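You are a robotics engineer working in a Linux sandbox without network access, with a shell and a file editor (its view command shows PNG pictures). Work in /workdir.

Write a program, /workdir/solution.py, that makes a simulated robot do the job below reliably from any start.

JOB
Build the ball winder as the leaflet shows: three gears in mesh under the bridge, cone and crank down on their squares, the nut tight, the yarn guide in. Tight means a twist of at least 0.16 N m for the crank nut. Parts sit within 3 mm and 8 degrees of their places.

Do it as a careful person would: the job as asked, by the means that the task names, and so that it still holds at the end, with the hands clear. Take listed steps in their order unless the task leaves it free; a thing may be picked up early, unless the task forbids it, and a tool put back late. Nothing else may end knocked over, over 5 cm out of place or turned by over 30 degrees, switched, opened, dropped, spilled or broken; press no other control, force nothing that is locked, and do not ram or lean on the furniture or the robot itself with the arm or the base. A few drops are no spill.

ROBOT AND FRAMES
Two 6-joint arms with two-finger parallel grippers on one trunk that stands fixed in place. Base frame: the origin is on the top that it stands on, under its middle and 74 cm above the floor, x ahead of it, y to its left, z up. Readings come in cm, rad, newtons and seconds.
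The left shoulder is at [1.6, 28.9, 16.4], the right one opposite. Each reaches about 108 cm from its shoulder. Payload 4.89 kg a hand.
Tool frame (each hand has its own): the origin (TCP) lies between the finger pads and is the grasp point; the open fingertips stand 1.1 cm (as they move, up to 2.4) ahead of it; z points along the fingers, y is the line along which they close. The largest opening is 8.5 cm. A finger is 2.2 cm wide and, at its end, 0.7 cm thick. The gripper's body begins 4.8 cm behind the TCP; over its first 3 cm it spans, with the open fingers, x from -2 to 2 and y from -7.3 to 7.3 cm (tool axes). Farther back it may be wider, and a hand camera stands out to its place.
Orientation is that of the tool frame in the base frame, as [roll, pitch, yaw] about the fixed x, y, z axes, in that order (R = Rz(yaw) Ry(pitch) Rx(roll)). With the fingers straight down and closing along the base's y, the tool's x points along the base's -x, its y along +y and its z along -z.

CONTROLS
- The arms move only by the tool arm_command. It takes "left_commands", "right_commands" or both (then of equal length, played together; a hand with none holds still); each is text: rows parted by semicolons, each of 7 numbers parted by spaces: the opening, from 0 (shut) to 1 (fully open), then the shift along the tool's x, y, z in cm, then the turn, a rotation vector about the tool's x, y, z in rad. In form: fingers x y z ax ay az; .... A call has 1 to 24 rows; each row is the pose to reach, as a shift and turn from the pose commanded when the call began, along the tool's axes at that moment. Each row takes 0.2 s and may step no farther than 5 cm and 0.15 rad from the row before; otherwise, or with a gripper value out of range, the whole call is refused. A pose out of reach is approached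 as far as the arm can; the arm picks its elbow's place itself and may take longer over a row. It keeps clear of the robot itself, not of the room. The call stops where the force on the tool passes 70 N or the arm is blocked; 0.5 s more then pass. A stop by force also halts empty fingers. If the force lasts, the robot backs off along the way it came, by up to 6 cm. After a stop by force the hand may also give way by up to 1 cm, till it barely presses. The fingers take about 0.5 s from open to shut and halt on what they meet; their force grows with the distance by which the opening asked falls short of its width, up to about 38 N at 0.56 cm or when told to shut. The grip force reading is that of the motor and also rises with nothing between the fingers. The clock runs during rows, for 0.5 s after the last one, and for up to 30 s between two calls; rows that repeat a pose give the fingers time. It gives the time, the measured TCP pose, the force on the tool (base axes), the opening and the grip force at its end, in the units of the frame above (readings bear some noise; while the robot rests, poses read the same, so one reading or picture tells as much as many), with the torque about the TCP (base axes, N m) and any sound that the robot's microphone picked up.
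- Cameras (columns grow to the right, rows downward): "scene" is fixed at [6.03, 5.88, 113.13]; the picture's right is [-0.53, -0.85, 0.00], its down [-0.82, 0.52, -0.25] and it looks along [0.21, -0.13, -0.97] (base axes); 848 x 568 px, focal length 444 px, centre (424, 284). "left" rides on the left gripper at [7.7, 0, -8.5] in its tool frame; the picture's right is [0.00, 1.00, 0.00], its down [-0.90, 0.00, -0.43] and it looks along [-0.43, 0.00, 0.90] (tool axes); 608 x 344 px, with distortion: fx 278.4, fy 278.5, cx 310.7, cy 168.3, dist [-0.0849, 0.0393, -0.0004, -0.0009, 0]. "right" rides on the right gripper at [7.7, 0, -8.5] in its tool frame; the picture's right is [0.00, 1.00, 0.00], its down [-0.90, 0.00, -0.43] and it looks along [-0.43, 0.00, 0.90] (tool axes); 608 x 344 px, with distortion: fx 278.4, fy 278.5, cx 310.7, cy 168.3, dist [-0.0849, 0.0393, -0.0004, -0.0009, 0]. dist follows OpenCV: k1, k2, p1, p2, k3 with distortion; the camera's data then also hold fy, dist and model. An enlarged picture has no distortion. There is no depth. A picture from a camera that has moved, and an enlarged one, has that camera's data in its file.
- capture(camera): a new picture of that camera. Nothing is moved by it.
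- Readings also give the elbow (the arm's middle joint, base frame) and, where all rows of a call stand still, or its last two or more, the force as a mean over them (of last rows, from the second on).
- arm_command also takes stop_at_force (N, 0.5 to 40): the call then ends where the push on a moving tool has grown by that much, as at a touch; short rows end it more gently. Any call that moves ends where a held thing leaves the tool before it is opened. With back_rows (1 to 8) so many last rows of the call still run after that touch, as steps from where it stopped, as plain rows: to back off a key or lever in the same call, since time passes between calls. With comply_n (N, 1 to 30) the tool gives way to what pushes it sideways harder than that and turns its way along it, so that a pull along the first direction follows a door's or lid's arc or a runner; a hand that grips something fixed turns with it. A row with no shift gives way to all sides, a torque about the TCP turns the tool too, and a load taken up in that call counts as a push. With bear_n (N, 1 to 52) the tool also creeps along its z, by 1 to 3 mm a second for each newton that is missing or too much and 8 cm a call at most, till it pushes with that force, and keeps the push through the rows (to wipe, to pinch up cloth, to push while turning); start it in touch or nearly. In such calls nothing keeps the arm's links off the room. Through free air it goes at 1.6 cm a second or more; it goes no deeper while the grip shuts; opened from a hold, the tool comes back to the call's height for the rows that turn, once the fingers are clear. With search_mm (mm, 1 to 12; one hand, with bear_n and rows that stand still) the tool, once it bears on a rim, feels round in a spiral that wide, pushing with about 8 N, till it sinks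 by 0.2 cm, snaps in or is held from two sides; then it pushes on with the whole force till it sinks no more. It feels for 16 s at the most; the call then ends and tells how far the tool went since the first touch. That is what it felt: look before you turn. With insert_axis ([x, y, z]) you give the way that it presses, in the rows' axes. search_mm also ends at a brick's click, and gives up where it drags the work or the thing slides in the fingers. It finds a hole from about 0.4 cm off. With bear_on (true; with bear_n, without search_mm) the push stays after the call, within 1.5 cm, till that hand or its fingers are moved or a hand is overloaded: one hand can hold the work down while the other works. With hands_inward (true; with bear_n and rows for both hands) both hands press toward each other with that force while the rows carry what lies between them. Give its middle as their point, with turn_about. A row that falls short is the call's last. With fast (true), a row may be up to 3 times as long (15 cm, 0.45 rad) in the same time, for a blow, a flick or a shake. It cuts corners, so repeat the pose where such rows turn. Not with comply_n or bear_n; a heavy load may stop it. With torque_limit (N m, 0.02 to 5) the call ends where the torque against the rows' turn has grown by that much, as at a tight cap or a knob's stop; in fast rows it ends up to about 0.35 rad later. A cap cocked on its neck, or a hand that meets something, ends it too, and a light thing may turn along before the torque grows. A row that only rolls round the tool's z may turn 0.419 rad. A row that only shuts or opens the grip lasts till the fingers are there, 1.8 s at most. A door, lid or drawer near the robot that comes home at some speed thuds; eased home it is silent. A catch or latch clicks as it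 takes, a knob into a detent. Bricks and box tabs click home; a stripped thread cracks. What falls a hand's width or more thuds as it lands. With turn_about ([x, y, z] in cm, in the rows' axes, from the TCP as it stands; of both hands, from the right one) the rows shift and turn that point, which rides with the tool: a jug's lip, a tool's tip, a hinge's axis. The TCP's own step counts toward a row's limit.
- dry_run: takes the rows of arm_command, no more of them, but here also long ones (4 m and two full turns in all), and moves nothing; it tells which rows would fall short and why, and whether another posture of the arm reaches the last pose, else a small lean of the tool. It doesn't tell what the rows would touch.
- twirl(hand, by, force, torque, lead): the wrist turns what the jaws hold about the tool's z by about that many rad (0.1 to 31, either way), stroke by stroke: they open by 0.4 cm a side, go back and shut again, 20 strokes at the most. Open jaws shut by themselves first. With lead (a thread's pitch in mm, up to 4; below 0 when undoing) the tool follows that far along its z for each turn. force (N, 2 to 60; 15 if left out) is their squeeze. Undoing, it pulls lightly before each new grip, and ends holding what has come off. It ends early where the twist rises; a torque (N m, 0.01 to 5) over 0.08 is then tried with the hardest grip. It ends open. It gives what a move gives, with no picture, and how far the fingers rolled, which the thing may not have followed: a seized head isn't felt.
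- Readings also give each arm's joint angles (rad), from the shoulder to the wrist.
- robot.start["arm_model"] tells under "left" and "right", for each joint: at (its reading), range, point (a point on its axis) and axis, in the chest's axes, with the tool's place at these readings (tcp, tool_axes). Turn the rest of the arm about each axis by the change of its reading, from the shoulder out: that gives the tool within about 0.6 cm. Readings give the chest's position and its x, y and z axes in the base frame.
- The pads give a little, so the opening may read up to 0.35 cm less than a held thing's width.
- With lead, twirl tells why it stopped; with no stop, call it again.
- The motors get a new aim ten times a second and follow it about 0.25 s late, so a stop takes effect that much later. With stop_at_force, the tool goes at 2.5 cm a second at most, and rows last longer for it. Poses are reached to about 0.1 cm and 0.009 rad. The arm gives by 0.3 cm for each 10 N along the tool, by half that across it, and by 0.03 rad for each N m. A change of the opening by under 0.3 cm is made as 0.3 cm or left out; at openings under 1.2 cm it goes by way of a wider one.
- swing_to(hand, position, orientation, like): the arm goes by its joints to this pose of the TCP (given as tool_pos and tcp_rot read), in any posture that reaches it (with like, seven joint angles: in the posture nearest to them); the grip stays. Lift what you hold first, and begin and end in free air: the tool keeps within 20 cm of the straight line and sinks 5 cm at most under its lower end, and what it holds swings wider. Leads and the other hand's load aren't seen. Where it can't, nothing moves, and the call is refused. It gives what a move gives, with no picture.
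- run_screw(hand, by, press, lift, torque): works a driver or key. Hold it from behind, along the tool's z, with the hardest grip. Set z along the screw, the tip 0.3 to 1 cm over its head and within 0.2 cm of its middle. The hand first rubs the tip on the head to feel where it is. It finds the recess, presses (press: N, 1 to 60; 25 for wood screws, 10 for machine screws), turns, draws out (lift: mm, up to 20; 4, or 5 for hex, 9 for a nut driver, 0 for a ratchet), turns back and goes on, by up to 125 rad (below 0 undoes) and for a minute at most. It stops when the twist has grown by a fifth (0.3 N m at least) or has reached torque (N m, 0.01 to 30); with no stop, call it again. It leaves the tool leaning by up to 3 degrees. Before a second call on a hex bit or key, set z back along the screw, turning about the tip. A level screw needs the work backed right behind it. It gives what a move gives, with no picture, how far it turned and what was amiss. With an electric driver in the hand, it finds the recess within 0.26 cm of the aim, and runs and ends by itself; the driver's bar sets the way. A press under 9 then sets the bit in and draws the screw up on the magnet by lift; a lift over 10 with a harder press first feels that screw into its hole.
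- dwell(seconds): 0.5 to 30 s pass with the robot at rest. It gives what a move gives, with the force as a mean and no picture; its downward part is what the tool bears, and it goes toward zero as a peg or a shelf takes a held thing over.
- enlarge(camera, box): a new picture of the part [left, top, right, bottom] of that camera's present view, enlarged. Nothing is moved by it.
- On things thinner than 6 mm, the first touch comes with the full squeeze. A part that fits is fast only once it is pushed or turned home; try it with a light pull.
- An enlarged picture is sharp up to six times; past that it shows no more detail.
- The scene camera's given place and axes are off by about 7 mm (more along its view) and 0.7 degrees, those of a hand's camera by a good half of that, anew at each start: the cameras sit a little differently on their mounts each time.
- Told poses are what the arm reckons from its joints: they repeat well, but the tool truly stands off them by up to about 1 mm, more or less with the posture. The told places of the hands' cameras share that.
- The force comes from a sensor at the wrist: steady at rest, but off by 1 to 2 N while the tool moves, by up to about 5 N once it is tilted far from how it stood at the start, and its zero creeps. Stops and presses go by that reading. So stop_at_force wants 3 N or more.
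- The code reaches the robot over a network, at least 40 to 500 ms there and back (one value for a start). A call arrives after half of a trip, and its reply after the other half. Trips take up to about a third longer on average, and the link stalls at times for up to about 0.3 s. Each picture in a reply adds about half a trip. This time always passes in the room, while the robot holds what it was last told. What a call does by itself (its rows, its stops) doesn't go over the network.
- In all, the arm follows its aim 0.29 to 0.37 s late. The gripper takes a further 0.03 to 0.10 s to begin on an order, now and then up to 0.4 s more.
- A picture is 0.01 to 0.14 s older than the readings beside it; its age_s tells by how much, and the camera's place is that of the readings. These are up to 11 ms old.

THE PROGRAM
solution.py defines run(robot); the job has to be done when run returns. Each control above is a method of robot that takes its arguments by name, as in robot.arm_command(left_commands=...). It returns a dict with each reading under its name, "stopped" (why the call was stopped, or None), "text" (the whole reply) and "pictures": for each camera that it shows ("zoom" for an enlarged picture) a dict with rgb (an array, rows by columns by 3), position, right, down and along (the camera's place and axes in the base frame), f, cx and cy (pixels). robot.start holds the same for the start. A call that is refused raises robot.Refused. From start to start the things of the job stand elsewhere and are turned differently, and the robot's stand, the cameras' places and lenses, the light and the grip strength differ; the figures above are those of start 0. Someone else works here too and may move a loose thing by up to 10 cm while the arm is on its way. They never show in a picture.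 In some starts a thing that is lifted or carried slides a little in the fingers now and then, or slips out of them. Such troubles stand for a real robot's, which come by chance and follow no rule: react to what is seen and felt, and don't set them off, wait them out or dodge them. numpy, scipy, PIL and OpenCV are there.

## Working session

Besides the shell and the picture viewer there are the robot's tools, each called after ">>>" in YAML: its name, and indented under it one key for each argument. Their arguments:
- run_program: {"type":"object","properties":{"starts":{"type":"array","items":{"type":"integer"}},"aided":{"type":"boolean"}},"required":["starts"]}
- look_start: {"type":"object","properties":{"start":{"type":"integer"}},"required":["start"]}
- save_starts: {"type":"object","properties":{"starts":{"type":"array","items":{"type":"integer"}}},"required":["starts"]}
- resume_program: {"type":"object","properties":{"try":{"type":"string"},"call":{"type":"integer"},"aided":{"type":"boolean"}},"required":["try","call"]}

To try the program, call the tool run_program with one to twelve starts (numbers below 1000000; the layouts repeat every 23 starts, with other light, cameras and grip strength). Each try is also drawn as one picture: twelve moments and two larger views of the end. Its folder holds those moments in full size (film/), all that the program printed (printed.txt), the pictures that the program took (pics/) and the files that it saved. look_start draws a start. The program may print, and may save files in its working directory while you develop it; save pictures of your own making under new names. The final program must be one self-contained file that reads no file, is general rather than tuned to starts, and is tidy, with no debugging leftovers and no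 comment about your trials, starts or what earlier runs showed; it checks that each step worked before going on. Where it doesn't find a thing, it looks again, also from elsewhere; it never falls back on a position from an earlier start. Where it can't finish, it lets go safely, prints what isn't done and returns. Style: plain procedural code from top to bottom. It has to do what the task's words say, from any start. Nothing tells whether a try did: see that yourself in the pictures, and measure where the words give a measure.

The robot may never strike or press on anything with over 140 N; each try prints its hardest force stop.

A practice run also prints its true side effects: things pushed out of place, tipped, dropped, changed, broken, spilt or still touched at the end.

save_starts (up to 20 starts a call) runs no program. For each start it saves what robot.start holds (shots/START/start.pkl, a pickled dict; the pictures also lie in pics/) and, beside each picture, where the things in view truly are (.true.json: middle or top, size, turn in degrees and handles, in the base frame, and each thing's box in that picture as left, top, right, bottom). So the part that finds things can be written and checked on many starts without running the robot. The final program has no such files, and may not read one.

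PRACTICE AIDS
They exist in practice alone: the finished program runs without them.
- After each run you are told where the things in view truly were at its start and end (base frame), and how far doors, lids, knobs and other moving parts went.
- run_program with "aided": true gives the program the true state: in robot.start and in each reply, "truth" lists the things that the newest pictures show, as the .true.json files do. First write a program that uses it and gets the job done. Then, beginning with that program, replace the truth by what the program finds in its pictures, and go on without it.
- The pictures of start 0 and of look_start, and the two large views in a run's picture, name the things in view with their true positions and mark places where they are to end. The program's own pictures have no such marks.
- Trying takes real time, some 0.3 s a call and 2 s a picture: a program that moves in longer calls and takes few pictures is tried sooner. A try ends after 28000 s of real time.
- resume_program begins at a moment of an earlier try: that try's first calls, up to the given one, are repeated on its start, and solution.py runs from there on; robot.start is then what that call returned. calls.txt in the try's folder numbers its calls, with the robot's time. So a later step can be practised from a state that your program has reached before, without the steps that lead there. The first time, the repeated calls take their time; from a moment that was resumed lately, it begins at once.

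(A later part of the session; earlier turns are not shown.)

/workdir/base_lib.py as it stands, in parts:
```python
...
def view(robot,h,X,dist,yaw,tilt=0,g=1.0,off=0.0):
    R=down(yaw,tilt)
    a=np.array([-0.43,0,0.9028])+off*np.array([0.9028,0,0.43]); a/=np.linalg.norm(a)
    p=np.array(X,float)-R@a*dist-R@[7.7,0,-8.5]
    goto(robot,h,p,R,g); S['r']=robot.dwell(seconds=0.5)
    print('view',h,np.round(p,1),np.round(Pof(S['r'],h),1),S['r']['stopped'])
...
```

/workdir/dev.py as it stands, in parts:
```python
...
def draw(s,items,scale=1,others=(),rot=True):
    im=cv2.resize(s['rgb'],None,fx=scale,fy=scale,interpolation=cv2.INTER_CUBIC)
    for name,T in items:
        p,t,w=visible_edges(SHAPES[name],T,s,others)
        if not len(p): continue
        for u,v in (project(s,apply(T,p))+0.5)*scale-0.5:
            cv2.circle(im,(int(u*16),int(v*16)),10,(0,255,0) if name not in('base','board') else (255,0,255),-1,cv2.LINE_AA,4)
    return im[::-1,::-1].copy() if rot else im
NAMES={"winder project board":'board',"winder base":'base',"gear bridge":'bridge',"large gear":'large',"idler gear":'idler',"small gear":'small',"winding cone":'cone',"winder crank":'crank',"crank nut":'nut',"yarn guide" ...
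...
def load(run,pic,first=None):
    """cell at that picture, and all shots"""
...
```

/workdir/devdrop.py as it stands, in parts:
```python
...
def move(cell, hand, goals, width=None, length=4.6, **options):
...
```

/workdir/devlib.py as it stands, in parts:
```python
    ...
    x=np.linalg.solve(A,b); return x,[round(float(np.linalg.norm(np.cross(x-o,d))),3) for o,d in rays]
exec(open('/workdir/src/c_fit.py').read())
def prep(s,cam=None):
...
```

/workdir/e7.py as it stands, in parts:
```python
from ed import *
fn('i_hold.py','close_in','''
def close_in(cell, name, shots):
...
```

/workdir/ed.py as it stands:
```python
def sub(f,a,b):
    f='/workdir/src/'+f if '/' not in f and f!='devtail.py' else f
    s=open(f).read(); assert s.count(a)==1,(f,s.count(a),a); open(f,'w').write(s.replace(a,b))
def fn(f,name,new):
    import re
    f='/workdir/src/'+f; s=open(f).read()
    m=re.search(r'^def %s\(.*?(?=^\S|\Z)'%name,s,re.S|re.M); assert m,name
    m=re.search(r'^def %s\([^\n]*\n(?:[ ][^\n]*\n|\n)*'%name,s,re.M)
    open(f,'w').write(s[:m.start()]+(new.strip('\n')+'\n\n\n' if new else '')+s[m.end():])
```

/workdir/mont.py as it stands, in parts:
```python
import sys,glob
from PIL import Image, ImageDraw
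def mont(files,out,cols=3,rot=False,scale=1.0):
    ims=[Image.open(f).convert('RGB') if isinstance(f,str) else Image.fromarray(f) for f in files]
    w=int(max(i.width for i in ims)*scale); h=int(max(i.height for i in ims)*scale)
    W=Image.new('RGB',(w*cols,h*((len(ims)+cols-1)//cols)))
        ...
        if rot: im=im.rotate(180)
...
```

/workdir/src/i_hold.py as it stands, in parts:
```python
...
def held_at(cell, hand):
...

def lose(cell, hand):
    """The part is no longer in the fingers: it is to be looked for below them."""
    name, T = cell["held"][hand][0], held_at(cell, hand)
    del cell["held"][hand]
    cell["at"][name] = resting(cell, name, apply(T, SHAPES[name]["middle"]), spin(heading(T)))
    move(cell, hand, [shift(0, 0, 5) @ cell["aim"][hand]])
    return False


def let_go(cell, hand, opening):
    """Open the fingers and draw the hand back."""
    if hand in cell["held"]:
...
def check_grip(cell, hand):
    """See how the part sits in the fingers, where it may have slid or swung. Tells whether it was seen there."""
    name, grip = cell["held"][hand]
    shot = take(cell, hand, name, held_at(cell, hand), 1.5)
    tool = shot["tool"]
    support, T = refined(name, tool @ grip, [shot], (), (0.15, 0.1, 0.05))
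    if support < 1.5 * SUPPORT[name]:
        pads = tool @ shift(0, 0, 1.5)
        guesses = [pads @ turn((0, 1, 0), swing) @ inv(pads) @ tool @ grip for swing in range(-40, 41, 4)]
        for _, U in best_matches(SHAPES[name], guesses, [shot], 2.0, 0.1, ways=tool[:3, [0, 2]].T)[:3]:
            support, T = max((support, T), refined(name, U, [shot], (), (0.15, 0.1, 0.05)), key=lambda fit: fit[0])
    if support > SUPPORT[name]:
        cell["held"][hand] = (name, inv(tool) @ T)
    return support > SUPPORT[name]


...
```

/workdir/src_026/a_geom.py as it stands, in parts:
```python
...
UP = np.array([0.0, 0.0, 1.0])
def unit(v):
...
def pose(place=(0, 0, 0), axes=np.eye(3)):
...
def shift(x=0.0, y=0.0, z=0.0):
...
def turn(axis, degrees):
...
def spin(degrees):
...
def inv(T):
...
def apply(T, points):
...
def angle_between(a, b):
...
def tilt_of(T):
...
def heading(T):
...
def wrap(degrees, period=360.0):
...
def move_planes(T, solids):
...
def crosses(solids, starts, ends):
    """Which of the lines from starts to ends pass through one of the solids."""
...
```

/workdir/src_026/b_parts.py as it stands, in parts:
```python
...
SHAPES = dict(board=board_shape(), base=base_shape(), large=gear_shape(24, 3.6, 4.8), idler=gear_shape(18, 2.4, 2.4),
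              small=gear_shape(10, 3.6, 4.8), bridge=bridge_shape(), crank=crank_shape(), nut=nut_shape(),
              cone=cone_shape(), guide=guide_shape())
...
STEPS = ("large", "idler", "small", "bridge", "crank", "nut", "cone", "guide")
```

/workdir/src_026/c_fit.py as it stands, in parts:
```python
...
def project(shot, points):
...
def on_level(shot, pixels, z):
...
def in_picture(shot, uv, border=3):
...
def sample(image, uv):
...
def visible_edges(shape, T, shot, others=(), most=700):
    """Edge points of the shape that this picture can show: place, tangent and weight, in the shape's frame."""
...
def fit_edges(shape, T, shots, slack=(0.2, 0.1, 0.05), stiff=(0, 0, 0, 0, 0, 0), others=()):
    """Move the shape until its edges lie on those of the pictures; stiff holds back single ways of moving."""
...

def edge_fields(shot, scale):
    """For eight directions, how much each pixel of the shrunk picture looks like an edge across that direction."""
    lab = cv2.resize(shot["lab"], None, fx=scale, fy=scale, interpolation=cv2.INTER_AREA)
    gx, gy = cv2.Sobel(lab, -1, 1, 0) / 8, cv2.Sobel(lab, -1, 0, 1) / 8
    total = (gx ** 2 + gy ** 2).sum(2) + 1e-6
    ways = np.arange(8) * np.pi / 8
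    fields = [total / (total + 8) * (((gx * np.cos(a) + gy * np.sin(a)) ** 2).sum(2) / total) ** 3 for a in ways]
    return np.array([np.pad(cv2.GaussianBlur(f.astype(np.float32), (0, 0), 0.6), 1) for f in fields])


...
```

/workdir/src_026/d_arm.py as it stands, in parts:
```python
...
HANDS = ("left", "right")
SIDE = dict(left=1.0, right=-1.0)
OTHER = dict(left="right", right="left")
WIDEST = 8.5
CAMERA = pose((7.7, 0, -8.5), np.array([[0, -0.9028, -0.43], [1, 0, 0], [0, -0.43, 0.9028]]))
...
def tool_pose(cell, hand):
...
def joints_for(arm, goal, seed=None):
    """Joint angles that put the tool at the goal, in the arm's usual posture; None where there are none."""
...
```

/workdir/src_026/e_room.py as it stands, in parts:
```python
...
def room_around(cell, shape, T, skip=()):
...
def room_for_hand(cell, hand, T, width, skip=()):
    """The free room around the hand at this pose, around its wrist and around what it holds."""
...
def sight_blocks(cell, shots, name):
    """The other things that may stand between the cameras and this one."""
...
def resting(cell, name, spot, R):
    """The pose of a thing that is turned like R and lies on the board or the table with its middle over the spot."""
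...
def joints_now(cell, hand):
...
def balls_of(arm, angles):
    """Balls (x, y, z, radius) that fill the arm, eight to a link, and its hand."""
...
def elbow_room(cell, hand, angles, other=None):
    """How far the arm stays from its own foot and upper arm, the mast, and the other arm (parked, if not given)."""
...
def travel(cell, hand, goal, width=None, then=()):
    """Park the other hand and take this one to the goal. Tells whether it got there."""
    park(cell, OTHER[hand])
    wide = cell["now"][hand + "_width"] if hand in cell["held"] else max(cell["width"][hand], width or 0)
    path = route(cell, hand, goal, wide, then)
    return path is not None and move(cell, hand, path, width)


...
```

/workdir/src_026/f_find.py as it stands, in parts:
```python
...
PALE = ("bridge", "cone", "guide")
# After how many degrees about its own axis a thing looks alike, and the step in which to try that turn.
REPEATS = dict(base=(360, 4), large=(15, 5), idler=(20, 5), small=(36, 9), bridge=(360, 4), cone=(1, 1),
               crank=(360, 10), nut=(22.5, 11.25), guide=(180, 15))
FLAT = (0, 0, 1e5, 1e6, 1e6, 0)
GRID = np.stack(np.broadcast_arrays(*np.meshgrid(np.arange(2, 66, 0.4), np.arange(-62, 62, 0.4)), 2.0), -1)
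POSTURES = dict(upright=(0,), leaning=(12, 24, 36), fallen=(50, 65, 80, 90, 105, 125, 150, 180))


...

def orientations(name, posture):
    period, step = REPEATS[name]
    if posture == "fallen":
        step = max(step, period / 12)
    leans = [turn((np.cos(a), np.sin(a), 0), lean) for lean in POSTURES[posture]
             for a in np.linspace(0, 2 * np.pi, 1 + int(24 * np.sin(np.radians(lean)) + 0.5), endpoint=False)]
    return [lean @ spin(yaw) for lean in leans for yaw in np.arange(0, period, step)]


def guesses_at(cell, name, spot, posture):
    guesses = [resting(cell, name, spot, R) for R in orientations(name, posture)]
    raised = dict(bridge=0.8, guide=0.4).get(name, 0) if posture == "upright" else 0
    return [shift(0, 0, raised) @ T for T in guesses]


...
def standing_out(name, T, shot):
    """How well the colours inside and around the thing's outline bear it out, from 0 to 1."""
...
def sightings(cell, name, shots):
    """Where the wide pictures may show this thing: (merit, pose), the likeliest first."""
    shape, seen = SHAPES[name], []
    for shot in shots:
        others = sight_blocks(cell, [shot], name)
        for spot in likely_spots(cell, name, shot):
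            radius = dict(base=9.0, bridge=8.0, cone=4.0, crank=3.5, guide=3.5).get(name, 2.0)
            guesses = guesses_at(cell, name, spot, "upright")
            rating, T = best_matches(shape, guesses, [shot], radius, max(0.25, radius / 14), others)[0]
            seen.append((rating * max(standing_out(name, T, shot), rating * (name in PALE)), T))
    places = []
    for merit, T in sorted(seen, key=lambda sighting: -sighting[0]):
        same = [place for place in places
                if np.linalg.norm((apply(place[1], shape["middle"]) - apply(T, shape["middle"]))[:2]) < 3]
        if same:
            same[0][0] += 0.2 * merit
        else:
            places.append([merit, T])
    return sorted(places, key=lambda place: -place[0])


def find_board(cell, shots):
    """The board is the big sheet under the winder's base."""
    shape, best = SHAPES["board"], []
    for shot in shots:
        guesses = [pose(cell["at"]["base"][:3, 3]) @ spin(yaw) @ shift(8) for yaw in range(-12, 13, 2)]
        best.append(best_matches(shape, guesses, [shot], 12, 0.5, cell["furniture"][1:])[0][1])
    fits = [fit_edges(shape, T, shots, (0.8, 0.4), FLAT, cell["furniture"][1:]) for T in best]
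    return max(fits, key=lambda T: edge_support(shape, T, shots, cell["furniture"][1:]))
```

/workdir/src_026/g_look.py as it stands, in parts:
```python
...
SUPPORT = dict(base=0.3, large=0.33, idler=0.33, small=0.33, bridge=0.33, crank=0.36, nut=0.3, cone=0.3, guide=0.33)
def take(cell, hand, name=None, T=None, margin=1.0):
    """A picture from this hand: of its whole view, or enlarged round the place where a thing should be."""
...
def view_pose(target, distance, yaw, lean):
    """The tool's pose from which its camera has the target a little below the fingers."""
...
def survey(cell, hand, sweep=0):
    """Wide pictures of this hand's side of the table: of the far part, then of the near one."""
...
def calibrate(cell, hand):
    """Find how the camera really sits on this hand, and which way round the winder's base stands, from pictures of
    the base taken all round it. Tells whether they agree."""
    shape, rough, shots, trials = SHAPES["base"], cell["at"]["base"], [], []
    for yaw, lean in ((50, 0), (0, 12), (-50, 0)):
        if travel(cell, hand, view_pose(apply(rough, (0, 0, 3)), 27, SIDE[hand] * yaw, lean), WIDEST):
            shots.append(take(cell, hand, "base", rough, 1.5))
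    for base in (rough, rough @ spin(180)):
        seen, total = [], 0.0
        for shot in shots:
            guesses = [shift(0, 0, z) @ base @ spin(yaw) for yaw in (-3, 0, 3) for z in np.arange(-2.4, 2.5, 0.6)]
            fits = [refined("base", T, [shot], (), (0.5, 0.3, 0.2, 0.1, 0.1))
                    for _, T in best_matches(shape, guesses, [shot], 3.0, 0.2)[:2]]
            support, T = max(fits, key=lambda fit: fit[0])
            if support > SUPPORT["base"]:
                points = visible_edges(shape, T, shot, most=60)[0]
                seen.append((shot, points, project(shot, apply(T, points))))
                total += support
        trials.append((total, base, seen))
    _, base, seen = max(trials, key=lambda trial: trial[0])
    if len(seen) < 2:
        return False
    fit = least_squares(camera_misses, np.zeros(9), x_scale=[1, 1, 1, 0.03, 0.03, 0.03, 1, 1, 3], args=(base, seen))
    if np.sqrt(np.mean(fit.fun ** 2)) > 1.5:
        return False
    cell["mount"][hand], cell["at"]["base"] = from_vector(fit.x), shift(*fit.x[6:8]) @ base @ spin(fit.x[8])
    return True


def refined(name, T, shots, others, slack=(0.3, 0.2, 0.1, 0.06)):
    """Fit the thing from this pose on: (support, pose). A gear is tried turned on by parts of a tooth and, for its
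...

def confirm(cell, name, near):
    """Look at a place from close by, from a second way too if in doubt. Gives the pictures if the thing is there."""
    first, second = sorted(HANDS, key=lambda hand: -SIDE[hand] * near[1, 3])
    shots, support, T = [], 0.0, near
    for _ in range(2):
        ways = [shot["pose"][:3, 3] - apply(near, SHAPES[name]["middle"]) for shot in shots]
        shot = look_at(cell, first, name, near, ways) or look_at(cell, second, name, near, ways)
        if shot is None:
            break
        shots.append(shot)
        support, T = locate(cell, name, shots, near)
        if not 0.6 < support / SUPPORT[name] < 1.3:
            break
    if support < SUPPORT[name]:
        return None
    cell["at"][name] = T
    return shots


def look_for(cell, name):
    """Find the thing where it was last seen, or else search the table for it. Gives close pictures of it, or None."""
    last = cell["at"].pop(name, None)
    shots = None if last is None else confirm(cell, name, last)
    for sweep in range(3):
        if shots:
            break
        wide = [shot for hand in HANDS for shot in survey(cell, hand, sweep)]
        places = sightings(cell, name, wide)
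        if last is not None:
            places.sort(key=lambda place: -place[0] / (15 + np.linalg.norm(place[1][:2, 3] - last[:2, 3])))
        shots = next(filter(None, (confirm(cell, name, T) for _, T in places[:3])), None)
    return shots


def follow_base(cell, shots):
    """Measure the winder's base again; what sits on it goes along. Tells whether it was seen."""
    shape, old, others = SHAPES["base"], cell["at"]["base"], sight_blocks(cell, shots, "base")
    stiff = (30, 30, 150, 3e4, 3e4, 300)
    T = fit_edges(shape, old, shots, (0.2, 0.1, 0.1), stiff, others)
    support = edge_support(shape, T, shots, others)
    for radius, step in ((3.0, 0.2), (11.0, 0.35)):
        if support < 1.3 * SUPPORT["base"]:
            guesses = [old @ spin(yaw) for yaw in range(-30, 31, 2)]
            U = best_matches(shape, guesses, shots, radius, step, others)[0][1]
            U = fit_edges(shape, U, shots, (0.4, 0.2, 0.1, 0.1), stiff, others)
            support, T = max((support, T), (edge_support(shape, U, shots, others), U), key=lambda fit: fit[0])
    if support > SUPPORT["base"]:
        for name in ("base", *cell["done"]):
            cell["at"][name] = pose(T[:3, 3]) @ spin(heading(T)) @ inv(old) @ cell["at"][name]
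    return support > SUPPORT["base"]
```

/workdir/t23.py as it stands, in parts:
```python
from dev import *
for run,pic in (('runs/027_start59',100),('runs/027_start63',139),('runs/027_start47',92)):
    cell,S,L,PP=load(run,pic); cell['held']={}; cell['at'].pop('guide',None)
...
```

```bash
cd /workdir && cat > e8.py <<'EOF'
from ed import *
fn('c_fit.py','edge_fields','''
def edge_ways(shot, T, points, tangents):
    """Which of eight directions lies across each of these edge points in the picture."""
    along = project(shot, apply(T, points + 0.01 * tangents)) - project(shot, apply(T, points))
    return np.round(np.arctan2(along[:, 0], -along[:, 1]) * 8 / np.pi).astype(int) % 8


def edge_fields(shot, scale):
    """For eight directions, how much each pixel of the shrunk picture looks like an edge across that direction.

    The edges of the things that the picture is known to show are left out."""
    lab = cv2.resize(shot["lab"], None, fx=scale, fy=scale, interpolation=cv2.INTER_AREA)
    gx, gy = cv2.Sobel(lab, -1, 1, 0) / 8, cv2.Sobel(lab, -1, 0, 1) / 8
    total, known, fields = (gx ** 2 + gy ** 2).sum(2) + 1e-6, np.zeros((8, *lab.shape[:2]), np.uint8), []
    for shape, T, others in shot.get("known", ()):
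        points, tangents, _ = visible_edges(shape, T, shot, others, 5000)
        u, v = np.minimum((project(shot, apply(T, points)) + 0.5) * scale, np.array(lab.shape[1::-1]) - 1).astype(int).T
        known[(edge_ways(shot, T, points, tangents) + np.array([[-1], [0], [1]])) % 8, v, u] = 1
    for a, explained in zip(np.arange(8) * np.pi / 8, known):
        field = total / (total + 8) * (((gx * np.cos(a) + gy * np.sin(a)) ** 2).sum(2) / total) ** 3
        field = np.where(cv2.dilate(explained, np.ones((3, 3))), 0.25 * field, field)
        fields.append(np.pad(cv2.GaussianBlur(field.astype(np.float32), (0, 0), 0.6), 1))
    return np.array(fields)
''')
fn('c_fit.py','best_matches','''
def best_matches(shape, guesses, shot, radius, step, others=(), ways=np.eye(3)[:2], levels=(0.0,)):
    """Slide each guess along two ways, also raised by the levels, and rate how its edges meet those of the picture.

    Gives each one's best place as (rating, pose), the best first."""
    line = np.arange(-round(radius / step), round(radius / step) + 1) * step
    grid = np.array([(a, b) for a in line for b in line if np.hypot(a, b) <= radius + step / 2]) @ ways
    middle, eye = apply(guesses[0], shape["middle"]), shot["pose"][:3, 3]
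    fine = min(1.3 / step, shot["f"] / np.linalg.norm(middle - eye))
    scale = fine * np.linalg.norm(middle - eye) / shot["f"]
    field = edge_fields(shot, scale)
    busy = cv2.GaussianBlur(field.sum(0), (0, 0), 0.18 * shape["size"] * fine)
    grid = grid[np.argsort(-sample(busy, project(shot, middle + grid)[None] * scale + 1)[0])[:2500]]
    grid = np.vstack([grid + (eye - middle - grid) * level / max(1.0, eye[2] - middle[2]) for level in levels])
    offsets, found = np.float32(grid @ shot["pose"][:3, :3]).T[..., None], []
    for T in guesses:
        points, tangents, weight = visible_edges(shape, T, shot, others, 80)
        x, y, z = np.float32(apply(inv(shot["pose"]) @ T, points)).T[:, None] + offsets
        zoom = np.float32(scale * shot["f"]) / np.maximum(z, 0.5)
        u = np.clip(x * zoom + np.float32((shot["cx"] + 0.5) * scale + 1), 0, field.shape[2] - 1).astype(np.int32)
        v = np.clip(y * zoom + np.float32((shot["cy"] + 0.5) * scale + 1), 0, field.shape[1] - 1).astype(np.int32)
        rows = np.int32(edge_ways(shot, T, points, tangents)) * field.shape[1] + v
        rating = field.take(rows * field.shape[2] + u) @ np.float32(weight)
        found.append((rating.max() / (weight.sum() + 2 * shape["size"]), pose(grid[rating.argmax()]) @ T))
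    return sorted(found, key=lambda match: -match[0])
''')
sub('f_find.py','''# After how many degrees about its own axis a thing looks alike, and the step in which to try that turn.
REPEATS = dict(base=(360, 4), large=(15, 5), idler=(20, 5), small=(36, 9), bridge=(360, 4), cone=(1, 1),
               crank=(360, 10), nut=(22.5, 11.25), guide=(180, 15))''','''# After how many degrees about its own axis a thing looks alike, the steps in which to try that turn while it stands
# and while it leans, and in how many directions to lean it.
REPEATS = dict(base=(360, 4, 4, 1), large=(15, 5, 7.5, 30), idler=(20, 5, 10, 24), small=(36, 9, 12, 24),
               bridge=(360, 4, 5, 10), cone=(1, 1, 1, 48), crank=(360, 10, 12, 12), nut=(22.5, 11.25, 11.25, 24),
               guide=(180, 15, 45, 48))
LEANS = (12, 24, 36, 50, 65, 80, 90, 105, 120, 135, 150, 165)''')
sub('f_find.py','''POSTURES = dict(upright=(0,), leaning=(12, 24, 36), fallen=(50, 65, 80, 90, 105, 125, 150, 180))
''','')
fn('f_find.py','orientations','')
fn('f_find.py','guesses_at','''
def guesses_at(cell, name, spot, leans):
    """Poses in which the thing may lie at this spot with these leans. The bridge looks alike from both sides."""
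    period, fine, coarse, count = REPEATS[name]
    guesses = []
    for lean in (lean for lean in leans if lean <= 90 or name != "bridge"):
        ways = np.linspace(0, 2 * np.pi, 1 + int(count * np.sin(np.radians(lean)) + 0.5), endpoint=False)
        raised = shift(0, 0, 0 if lean else dict(bridge=0.8, guide=0.4).get(name, 0))
        guesses += [raised @ resting(cell, name, spot, turn((np.cos(a), np.sin(a), 0), lean) @ spin(yaw))
                    for a, yaw in product(ways, np.arange(0, period, coarse if lean % 180 else fine))]
    return guesses
''')
sub('f_find.py','''            guesses = guesses_at(cell, name, spot, "upright")
            rating, T = best_matches(shape, guesses, [shot], radius, max(0.25, radius / 14), others)[0]''','''            guesses = guesses_at(cell, name, spot, [0])
            rating, T = best_matches(shape, guesses, shot, radius, max(0.25, radius / 14), others)[0]''')
sub('f_find.py','best_matches(shape, guesses, [shot], 12','best_matches(shape, guesses, shot, 12')
sub('g_look.py','best_matches(shape, guesses, [shot], 3.0','best_matches(shape, guesses, shot, 3.0')
sub('g_look.py','best_matches(shape, guesses, shots, radius, step, others)[0][1]','best_matches(shape, guesses, shots[-1], radius, step, others)[0][1]')
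sub('i_hold.py','guesses, [shot], 2.0','guesses, shot, 2.0')
fn('g_look.py','look_at','''
def look_at(cell, hand, name, T, avoid=(), margin=2.0):
    """A picture of a thing and this margin round it, from well above and not from the ways to avoid.

    None if the arm can't get there."""
    target, views = apply(T, SHAPES[name]["middle"]), []
    distance = 14 + 0.5 * SHAPES[name]["size"] + 1.5 * margin
    for yaw, lean, more in product(range(-180, 180, 30), (-25, -10, 0, 15, 30, 45), (0, 6)):
        goal = view_pose(target, distance + more, yaw, lean)
        angles, way = joints_for(cell["arm"][hand], goal), apply(goal, CAMERA[:3, 3]) - target
        if angles is not None and all(angle_between(way, other) > 22 for other in avoid):
            slant = abs(angle_between(way, UP) - 30 * (name == "guide" and tilt_of(T) < 30 and margin < 8))
            cost = np.abs(angles - joints_now(cell, hand)).max() + slant / 20 + more / 6
            views.append((cost + abs(yaw) / (60 if name == "bridge" else 200), goal, angles))
    blocks = [planes for other, U in cell["at"].items() if other not in (name, "board", "base") and margin < 8
              for planes in move_planes(U, SHAPES[other]["bulk"])] + cell["furniture"][1:]
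    tries = 0
    for _, goal, angles in sorted(views, key=lambda view: view[0]):
        eye = apply(goal, CAMERA[:3, 3])
        arms = np.vstack([balls_of(cell["arm"][hand], angles)[:24], cell["parked"][OTHER[hand]]])
        free = (cdist(np.linspace(target, eye, 12), arms[:, :3]) - arms[:, 3]).min() > 1.5
        if (tries < 6 and free and elbow_room(cell, hand, angles) > 3.5 and room_for_hand(cell, hand, goal, WIDEST) > 2
                and not crosses(blocks, target[None], eye[None])[0]):
            if travel(cell, hand, goal, WIDEST):
                return take(cell, hand, name, T, margin)
            tries += 1
    return None
''')
fn('g_look.py','likely','''
def likely(cell, name, T, shots, others):
    """Whether the thing could really be there: in view, of the right colour, and resting on something."""
    skin = apply(T, SHAPES[name]["skin"])
    shown = [shot for shot in shots if in_picture(shot, project(shot, skin)).mean() > 0.8
             and crosses(others + shot["hiding"], skin + 0.2 * UP, shot["pose"][None, :3, 3]).mean() < 0.5]
    return (any(name in PALE or standing_out(name, T, shot) > 0.08 for shot in shown)
            and skin[:, 2].min() > -0.7 and room_around(cell, SHAPES[name], T, [name]) < 0.7)
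''')
fn('g_look.py','locate','''
def unlike(shape, matches, count):
    """The best of the matches, without those that are much like a better one."""
    kept, marks = [], shape["middle"] + np.array([(0, 0, 0), 2 * UP, shape["longest"] * shape["size"] / 2])
    for _, T in matches:
        if len(kept) < count and all(np.abs(apply(T, marks) - apply(U, marks))[:, :2].max() > 0.7 for U in kept):
            kept.append(T)
    return kept


def locate(cell, name, shots, near, radius=2.0):
    """Find a thing that lies within the radius of this pose, in any posture, also on the winder: (support, pose)."""
    shape, others = SHAPES[name], sight_blocks(cell, shots, name)
    shot = dict(shots[-1], known=[(SHAPES[other], U, sight_blocks(cell, shots, other))
                                  for other, U in cell["at"].items() if other != name])
    spot, best = apply(near, shape["middle"]), (0.0, near)
    by_base = (np.abs(apply(inv(cell["at"]["base"]), spot)[:2]) - (4.8, 13)).max() < radius + 1
    levels = (0, 1.6, 3.6, 5.8) if by_base else (0,)
    spot = on_level(shot, project(shot, spot), 2.5)[0]
    for leans in ((0, 180), LEANS):
        guesses = guesses_at(cell, name, spot, leans)
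        matches = best_matches(shape, guesses, shot, radius, 0.1 + shape["size"] / 80, levels=levels)
        flat = [next(T for _, T in matches if tilt_of(T) < 90), next((T for _, T in matches if tilt_of(T) > 90), near)]
        for T in (near, *flat) if leans != LEANS else unlike(shape, matches, 8):
            support, T = refined(name, fit_edges(shape, T, [shot], (0.5, 0.3)), [shot], others)
            if len(shots) > 1:
                support, T = refined(name, T, shots, others, (0.5, 0.3, 0.2, 0.1, 0.06))
            if support > best[0] and likely(cell, name, T, shots, others):
                best = (support, T)
        if best[0] > 1.5 * SUPPORT[name] and abs(wrap(tilt_of(best[1]), 180)) < 6:
            break
    return best


def either_look(cell, name, near, shots, margin):
    """A picture of a place from the nearer hand or else the other, from another way than those taken so far."""
    ways = [shot["pose"][:3, 3] - apply(near, SHAPES[name]["middle"]) for shot in shots]
    first, second = sorted(HANDS, key=lambda hand: -SIDE[hand] * near[1, 3])
    return look_at(cell, first, name, near, ways, margin) or look_at(cell, second, name, near, ways, margin)
''')
fn('g_look.py','confirm','''
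def confirm(cell, name, near):
    """Look at a place from close by, from a second way too if in doubt. Gives the pictures if the thing is there."""
    shots, support, T = [], 0.0, near
    for _ in range(2):
        shot = either_look(cell, name, T, shots, 2.0)
        if shot is None:
            break
        shots.append(shot)
        support, T = locate(cell, name, shots, T)
        if not 0.7 < support / SUPPORT[name] < 1.4:
            break
    if support < SUPPORT[name]:
        return None
    cell["at"][name] = T
    return shots


def search_near(cell, name, near):
    """Search the ground all round a place, from two ways if need be. Gives close pictures of the thing, or None."""
    shots, found = [], None
    while len(shots) < 2 and not found:
        shots.append(either_look(cell, name, near, shots, 11.0))
        if shots[-1] is None:
            break
        support, T = locate(cell, name, shots[-1:], near, 13.0)
        found = confirm(cell, name, T) if support > 0.7 * SUPPORT[name] else None
    return found
''')
fn('g_look.py','look_for','''
def look_for(cell, name):
    """Find the thing where it was last seen, or near there, or anywhere on the table. Gives close pictures, or None."""
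    last = cell["at"].pop(name, None)
    shots = None if last is None or cell.pop("lost", False) else confirm(cell, name, last)
    if last is not None and not shots:
        shots = search_near(cell, name, last)
    for sweep in range(3):
        if shots:
            break
        wide = [shot for hand in HANDS for shot in survey(cell, hand, sweep)]
        places = sightings(cell, name, wide)
        if last is not None:
            places.sort(key=lambda place: -place[0] / (15 + np.linalg.norm(place[1][:2, 3] - last[:2, 3])))
        shots = next(filter(None, (confirm(cell, name, T) for _, T in places[:3])), None)
        if places and not shots:
            shots = search_near(cell, name, places[min(sweep, len(places) - 1)][1])
    return shots
''')
fn('i_hold.py','lose','''
def lose(cell, hand):
    """The part is no longer in the fingers: it is to be looked for below them, a little back along their way."""
    name, T = cell["held"][hand][0], held_at(cell, hand)
    back = (cell["tried"][-1] - tool_pose(cell, hand))[:3, 3] * (1, 1, 0)
    spot = apply(T, SHAPES[name]["middle"]) + unit(back) * min(4.0, np.linalg.norm(back))
    cell["at"][name], cell["lost"] = resting(cell, name, spot, T), True
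    del cell["held"][hand]
    move(cell, hand, [shift(0, 0, 5) @ cell["aim"][hand]])
    return False
''')
sub('e_room.py','return path is not None and move(cell, hand, path, width)','return path is not None and move(cell, hand, path, width, 2.5 if hand in cell["held"] else 4.6)')
EOF
python3 e8.py; cat > t24.py <<'EOF'
from dev import *
import re
def p(T): return "(%.2f %.2f %.2f h%.1f t%.1f)"%(*apply(T,SHAPES[name]['middle']),heading(T),tilt_of(T))
for st,k,name,near in [('65',66,'bridge',(25,4,2)),('56',12,'large',(26,4,3)),('59',100,'guide',(28,-14,2)),('63',66,'nut',(32.9,4.3,2)),('35',40,None,0)]:
    if not name: continue
    cell,S,L,PP=load('runs/027_start'+st,k); cell['at'].pop(name,None)
    t=time.time(); s,T=locate(cell,name,[S[k]],resting(cell,name,np.array(near),np.eye(4)),8 if name!='nut' else 2); print(st,name,round(s,2),p(T),round(time.time()-t))
EOF
python3 t24.py
```

```text
65 bridge 0.85 (22.76 3.82 5.48 h-0.2 t0.3) 2
56 large 0.65 (23.73 4.11 6.74 h9.7 t58.0) 17
59 guide 0.38 (30.99 -14.64 6.73 h159.0 t145.5) 44
63 nut 0.82 (32.68 4.14 2.05 h-31.3 t179.6) 0
```

```bash
cd /workdir && cat > t25.py <<'EOF'
from dev import *
name='guide'; shape=SHAPES[name]
def p(T): return "(%.2f %.2f %.2f z%s h%.1f t%.1f)"%(*apply(T,SHAPES[name]['middle']),T[:3,2].round(2),heading(T),tilt_of(T))
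k=100
cell,S,L,PP=load('runs/027_start59',k); cell['at'].pop(name,None); shots=[S[k]]
others=sight_blocks(cell,shots,name)
shot = dict(shots[-1], known=[(SHAPES[other], U, sight_blocks(cell, shots, other)) for other, U in cell["at"].items() if other != name])
g=guesses_at(cell,name,np.array([28,-14,2.]),LEANS)
m=best_matches(shape,g,shot,8,0.1+shape['size']/80,levels=(0,1.6,3.6,5.8))
ims=[]
for T in unlike(shape,m,6):
    s,U=refined(name, fit_edges(shape, T, [shot], (0.5, 0.3)), [shot], others)
    print(round([r for r,V in m if V is T][0],2),p(T),round(s,2),p(U),likely(cell,name,U,shots,others)); ims.append(draw(S[k],[(name,U)],1,others))
sc=1.3/(0.1+shape['size']/80)*np.linalg.norm(shot['pose'][:3,3]-(28,-14,2))/shot['f']
f=edge_fields(shot,sc).max(0); ims[-1]=cv2.resize(np.uint8(np.dstack([f]*3)*255),(608,344))[::-1,::-1].copy()
mont(ims,'v.png',2)
EOF
python3 t25.py
```

```text
0.58 (31.49 -14.47 6.35 z[ 0.42  0.57 -0.71] h0.0 t135.0) 0.38 (31.97 -14.53 5.67 z[ 0.36  0.64 -0.68] h6.5 t132.6) False
0.58 (31.92 -16.19 6.40 z[ 0.55 -0.44 -0.71] h0.0 t135.0) 0.26 (33.55 -16.01 4.21 z[ 0.54 -0.62 -0.56] h-8.9 t124.3) True
0.56 (33.62 -16.11 3.83 z[ 0.58 -0.64 -0.5 ] h0.0 t120.0) 0.33 (34.21 -15.94 2.98 z[ 0.57 -0.65 -0.51] h-8.1 t120.5) True
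0.56 (32.21 -15.40 5.36 z[-0.45 -0.38  0.81] h90.0 t36.0) 0.27 (31.63 -15.01 5.99 z[-0.37 -0.52  0.77] h100.1 t39.4) True
0.55 (31.98 -15.64 5.43 z[ 0.48 -0.15 -0.87] h45.0 t150.0) 0.11 (31.40 -16.41 6.54 z[ 0.56 -0.21 -0.8 ] h46.9 t143.6) False
0.54 (33.15 -15.64 4.60 z[-0.56  0.52  0.64] h90.0 t50.0) 0.24 (33.89 -15.63 3.58 z[-0.54  0.6   0.59] h92.9 t53.7) True
```

View /workdir/v.png

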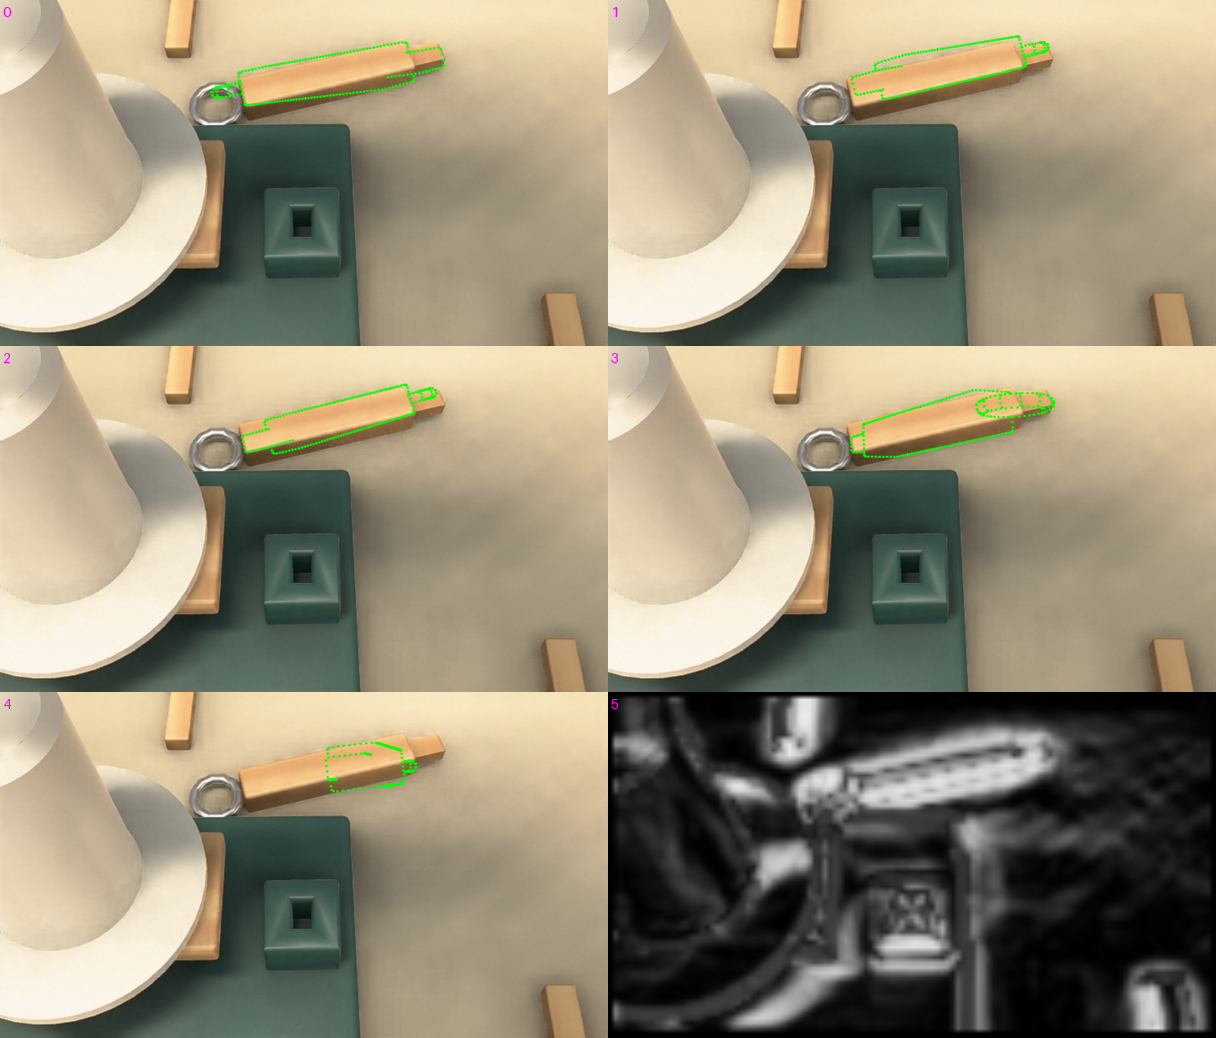

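```bash
cd /workdir && cat > mkbench.py <<'EOF'
"""collects pictures of tilted or raised loose parts with their truth"""
from dev import *
cases=pickle.load(open('bench.pkl','rb')) if os.path.exists('bench.pkl') else []
for run in sorted(r for pat in sys.argv[1:] for r in glob.glob('runs/%s_start*'%pat)):
    if not os.path.exists(run+'/shots.pkl') or any(c['run']==run for c in cases): continue
    L=pickle.load(open(run+'/log.pkl','rb')); PP=pickle.load(open(run+'/shots.pkl','rb'))
    E=[o for n,kw,o in L if n=='enlarge']; seen={}
    for k,(P,o) in enumerate(zip(PP,E)):
        if not P['what'] or P['held'] or P['what'][0] in P['at'] or 'board' not in P['at']: continue
        name=P['what'][0]; t=[x for x in o.get('truth') or [] if NAMES.get(x['name'])==name]
        if not t: continue
        t=t[0]; s=dict(P['shot'],rgb=o['pictures']['zoom']['rgb'])
        if t['tilt']<8 and (t['foot_top_z'][0]<1.2 or name in('bridge','guide') and t['foot_top_z'][0]<1.8): continue
        if not in_picture(s,project(s,np.array(t['centre'])+np.array([(a,b,0) for a in(-1,1) for b in(-1,1)])*max(t['size'])*0.3)).all(): continue
        wide=344*np.linalg.norm(s['pose'][:3,3]-t['centre'])/s['f']>max(t['size'])+16
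        key=(name,tuple(np.round(t['centre'])),wide); seen[key]=seen.get(key,0)+1
        if seen[key]>2: continue
        cell,S,_,_=load(run,k); cell['now']={a:b for a,b in cell['now'].items() if a not in('pictures','truth','text')}; cell.pop('robot')
        cases.append(dict(run=run,pic=k,name=name,truth=t,cell=cell,shot=s,wide=wide,aim=on_level(s,np.array(s['rgb'].shape[1::-1])/2,2.5)[0]))
pickle.dump(cases,open('bench.pkl','wb'))
import collections; print(len(cases),collections.Counter((c['name'],c['wide']) for c in cases))
EOF
cat > bench.py <<'EOF'
import os; os.environ['OMP_NUM_THREADS']='1'; os.environ['OPENBLAS_NUM_THREADS']='1'
from dev import *
from multiprocessing import Pool
cv2.setNumThreads(1)
cases=pickle.load(open('bench.pkl','rb'))
def one(i):
    c=cases[i]; name=c['name']; s=dict(c['shot']); s['lab']=cv2.GaussianBlur(cv2.cvtColor(s["rgb"].astype(np.float32)/255,cv2.COLOR_RGB2Lab),(0,0),0.8)
    cell=dict(c['cell']); t=c['truth']; rng=np.random.default_rng(i)
    spot=c['aim'] if c['wide'] else on_level(s,project(s,np.array(t['centre'])),2.5)[0]+np.r_[rng.uniform(-1,1,2),0]
    near=resting(cell,name,spot,np.eye(4)); t0=time.time()
    sup,T=locate(cell,name,[s],near,13.0 if c['wide'] else 2.0)
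    d=np.linalg.norm(apply(T,SHAPES[name]['middle'])-t['centre']); dt=tilt_of(T)-t['tilt']
    if name=='bridge': dt=min(abs(dt),abs(180-tilt_of(T)-t['tilt']))
    return i,sup,d,dt,time.time()-t0,T
if __name__=='__main__':
    a=sys.argv[1:]
    ids=[i for i,c in enumerate(cases) if not a or c['name'] in a or str(i) in a or ('wide' in a and c['wide'])]
    with Pool(2) as p: R=p.map(one,ids,1)
    pickle.dump(R,open('bench_out.pkl','wb'))
    for name in STEPS:
      for wide in (False,True):
        rs=[r for r in R if cases[r[0]]['name']==name and cases[r[0]]['wide']==wide]
        if not rs: continue
        good=[r for r in rs if r[2]<(1.5 if wide else 0.7) and abs(r[3])<(15 if wide else 8)]
        print(name,'wide'*int(wide),'%d/%d'%(len(good),len(rs)),'sup',np.sort([r[1] for r in good])[:4].round(2),'%.0fs'%np.mean([r[4] for r in rs]),'| bad:',' '.join('#%d(s%.2f d%.1f t%d%+d)'%(r[0],r[1],r[2],cases[r[0]]['truth']['tilt'],r[3]) for r in rs if not any(r is g for g in good)))
EOF
rm -f bench.pkl; python3 mkbench.py 025 026 027 && time python3 bench.py
```

```text
76 Counter({('guide', np.False_): 24, ('crank', np.False_): 20, ('nut', np.False_): 10, ('large', np.False_): 8, ('idler', np.False_): 5, ('bridge', np.False_): 4, ('small', np.False_): 3, ('cone', np.False_): 2})
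large  7/8 sup [0.69 0.69 0.73 0.74] 4s | bad: #62(s0.51 d0.3 t14-9)
idler  0/5 sup [] 4s | bad: #14(s0.00 d1.7 t5-5) #15(s0.00 d1.7 t5-5) #22(s0.84 d1.3 t6+169) #35(s0.75 d1.4 t17+146) #42(s0.79 d1.3 t15+150)
small  3/3 sup [0.54 0.75 0.82] 2s | bad: 
bridge  3/4 sup [0.78 0.79 0.85] 6s | bad: #66(s0.49 d0.9 t0+6)
crank  13/20 sup [0.52 0.53 0.64 0.65] 6s | bad: #18(s0.67 d2.8 t100-8) #21(s0.57 d2.8 t90+1) #25(s0.00 d4.9 t21-21) #49(s0.40 d1.2 t106+2) #50(s0.00 d2.9 t106-106) #68(s0.56 d2.8 t100-9) #71(s0.63 d3.1 t42+96)
nut  10/10 sup [0.57 0.58 0.62 0.64] 1s | bad: 
cone  2/2 sup [0.7  0.71] 1s | bad: 
guide  9/24 sup [0.4  0.5  0.52 0.52] 4s | bad: #27(s0.13 d4.3 t90-69) #28(s0.29 d1.1 t90+9) #29(s0.39 d3.3 t88+48) #30(s0.14 d4.6 t88+72) #31(s0.19 d3.4 t88+45) #32(s0.35 d2.6 t90+26) #36(s0.49 d1.3 t90+0) #37(s0.53 d0.9 t90-5) #38(s0.38 d1.1 t90+19) #40(s0.61 d0.9 t90-1) #41(s0.31 d2.2 t90+30) #51(s0.51 d0.9 t90+2) #53(s0.57 d1.5 t90-17) #55(s0.52 d0.7 t90+0) #60(s0.59 d0.7 t90-3)
real	2m46.570s
user	5m22.567s
sys	0m0.270s
```

```bash
cd /workdir && cat > bv.py <<'EOF'
from dev import *
cases=pickle.load(open('bench.pkl','rb')); R={r[0]:r for r in pickle.load(open('bench_out.pkl','rb'))}
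ims=[]
for i in map(int,sys.argv[1:]):
    c=cases[i]; s=c['shot']; im=draw(s,[(c['name'],R[i][5])],1,rot=False); u,v=project(s,np.array(c['truth']['centre']))
    cv2.drawMarker(im,(int(u),int(v)),(255,0,255),0,14,2); ims.append(im[::-1,::-1].copy())
    print(i,c['run'][5:],c['pic'],c['truth']['centre'],c['truth']['tilt'],apply(R[i][5],SHAPES[c['name']]['middle']).round(1),end=' | ')
mont(ims,'v.png',3,scale=0.75)
EOF
cat mont.py | head -20; python3 bv.py 14 22 35 18 21 25 49 68 71 36 40 28
```

```text
import sys,glob
from PIL import Image, ImageDraw
def mont(files,out,cols=3,rot=False,scale=1.0):
    ims=[Image.open(f).convert('RGB') if isinstance(f,str) else Image.fromarray(f) for f in files]
    w=int(max(i.width for i in ims)*scale); h=int(max(i.height for i in ims)*scale)
    W=Image.new('RGB',(w*cols,h*((len(ims)+cols-1)//cols)))
    for i,(f,im) in enumerate(zip(files,ims)):
        if rot: im=im.rotate(180)
        if scale!=1: im=im.resize((int(im.width*scale),int(im.height*scale)),Image.LANCZOS)
        ImageDraw.Draw(im).text((3,3),f.split('/')[-1][:-4] if isinstance(f,str) else str(i),fill='magenta',font_size=14)
        W.paste(im,(w*(i%cols),h*(i//cols)))
    W.save(out)
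if __name__=='__main__':
    a=sys.argv[1:]; rot='-r' in a; a=[x for x in a if x!='-r']
    mont(a[3:],a[0],int(a[1]),rot,float(a[2]))
14 027_start35 23 [29.9, 12.9, 3.6] 5 [30.6 12.5  2.1] | 22 027_start47 30 [30.1, 5.7, 3.6] 6 [30.2  5.7  2.3] | 35 027_start57 31 [34.0, 1.5, 2.9] 17 [33.5  1.4  1.6] | 18 027_start35 97 [35.4, 7.6, 2.0] 100 [37.6  8.1  3.6] | 21 027_start35 119 [37.9, 21.0, 2.2] 90 [39.4 20.6  4.6] | 25 027_start56 69 [24.9, 3.2, 7.8] 21 [24.2  2.2  3.1] | 49 027_start61 68 [22.1, -6.5, 4.8] 106 [22.6 -6.6  3.7] | 68 027_start65 85 [40.3, -10.9, 2.0] 100 [41.9 -9.3  3.6] | 71 027_start65 100 [28.8, 4.5, 5.0] 42 [26.7  4.5  2.8] | 36 027_start57 97 [35.5, -18.6, 1.5] 90 [ 36.4 -19.    0.6] | 40 027_start57 124 [33.6, -18.0, 1.5] 90 [ 33.6 -18.4   0.7] | 28 027_start56 121 [34.4, -16.8, 1.5] 90 [ 35.  -16.    0.9] | 
```

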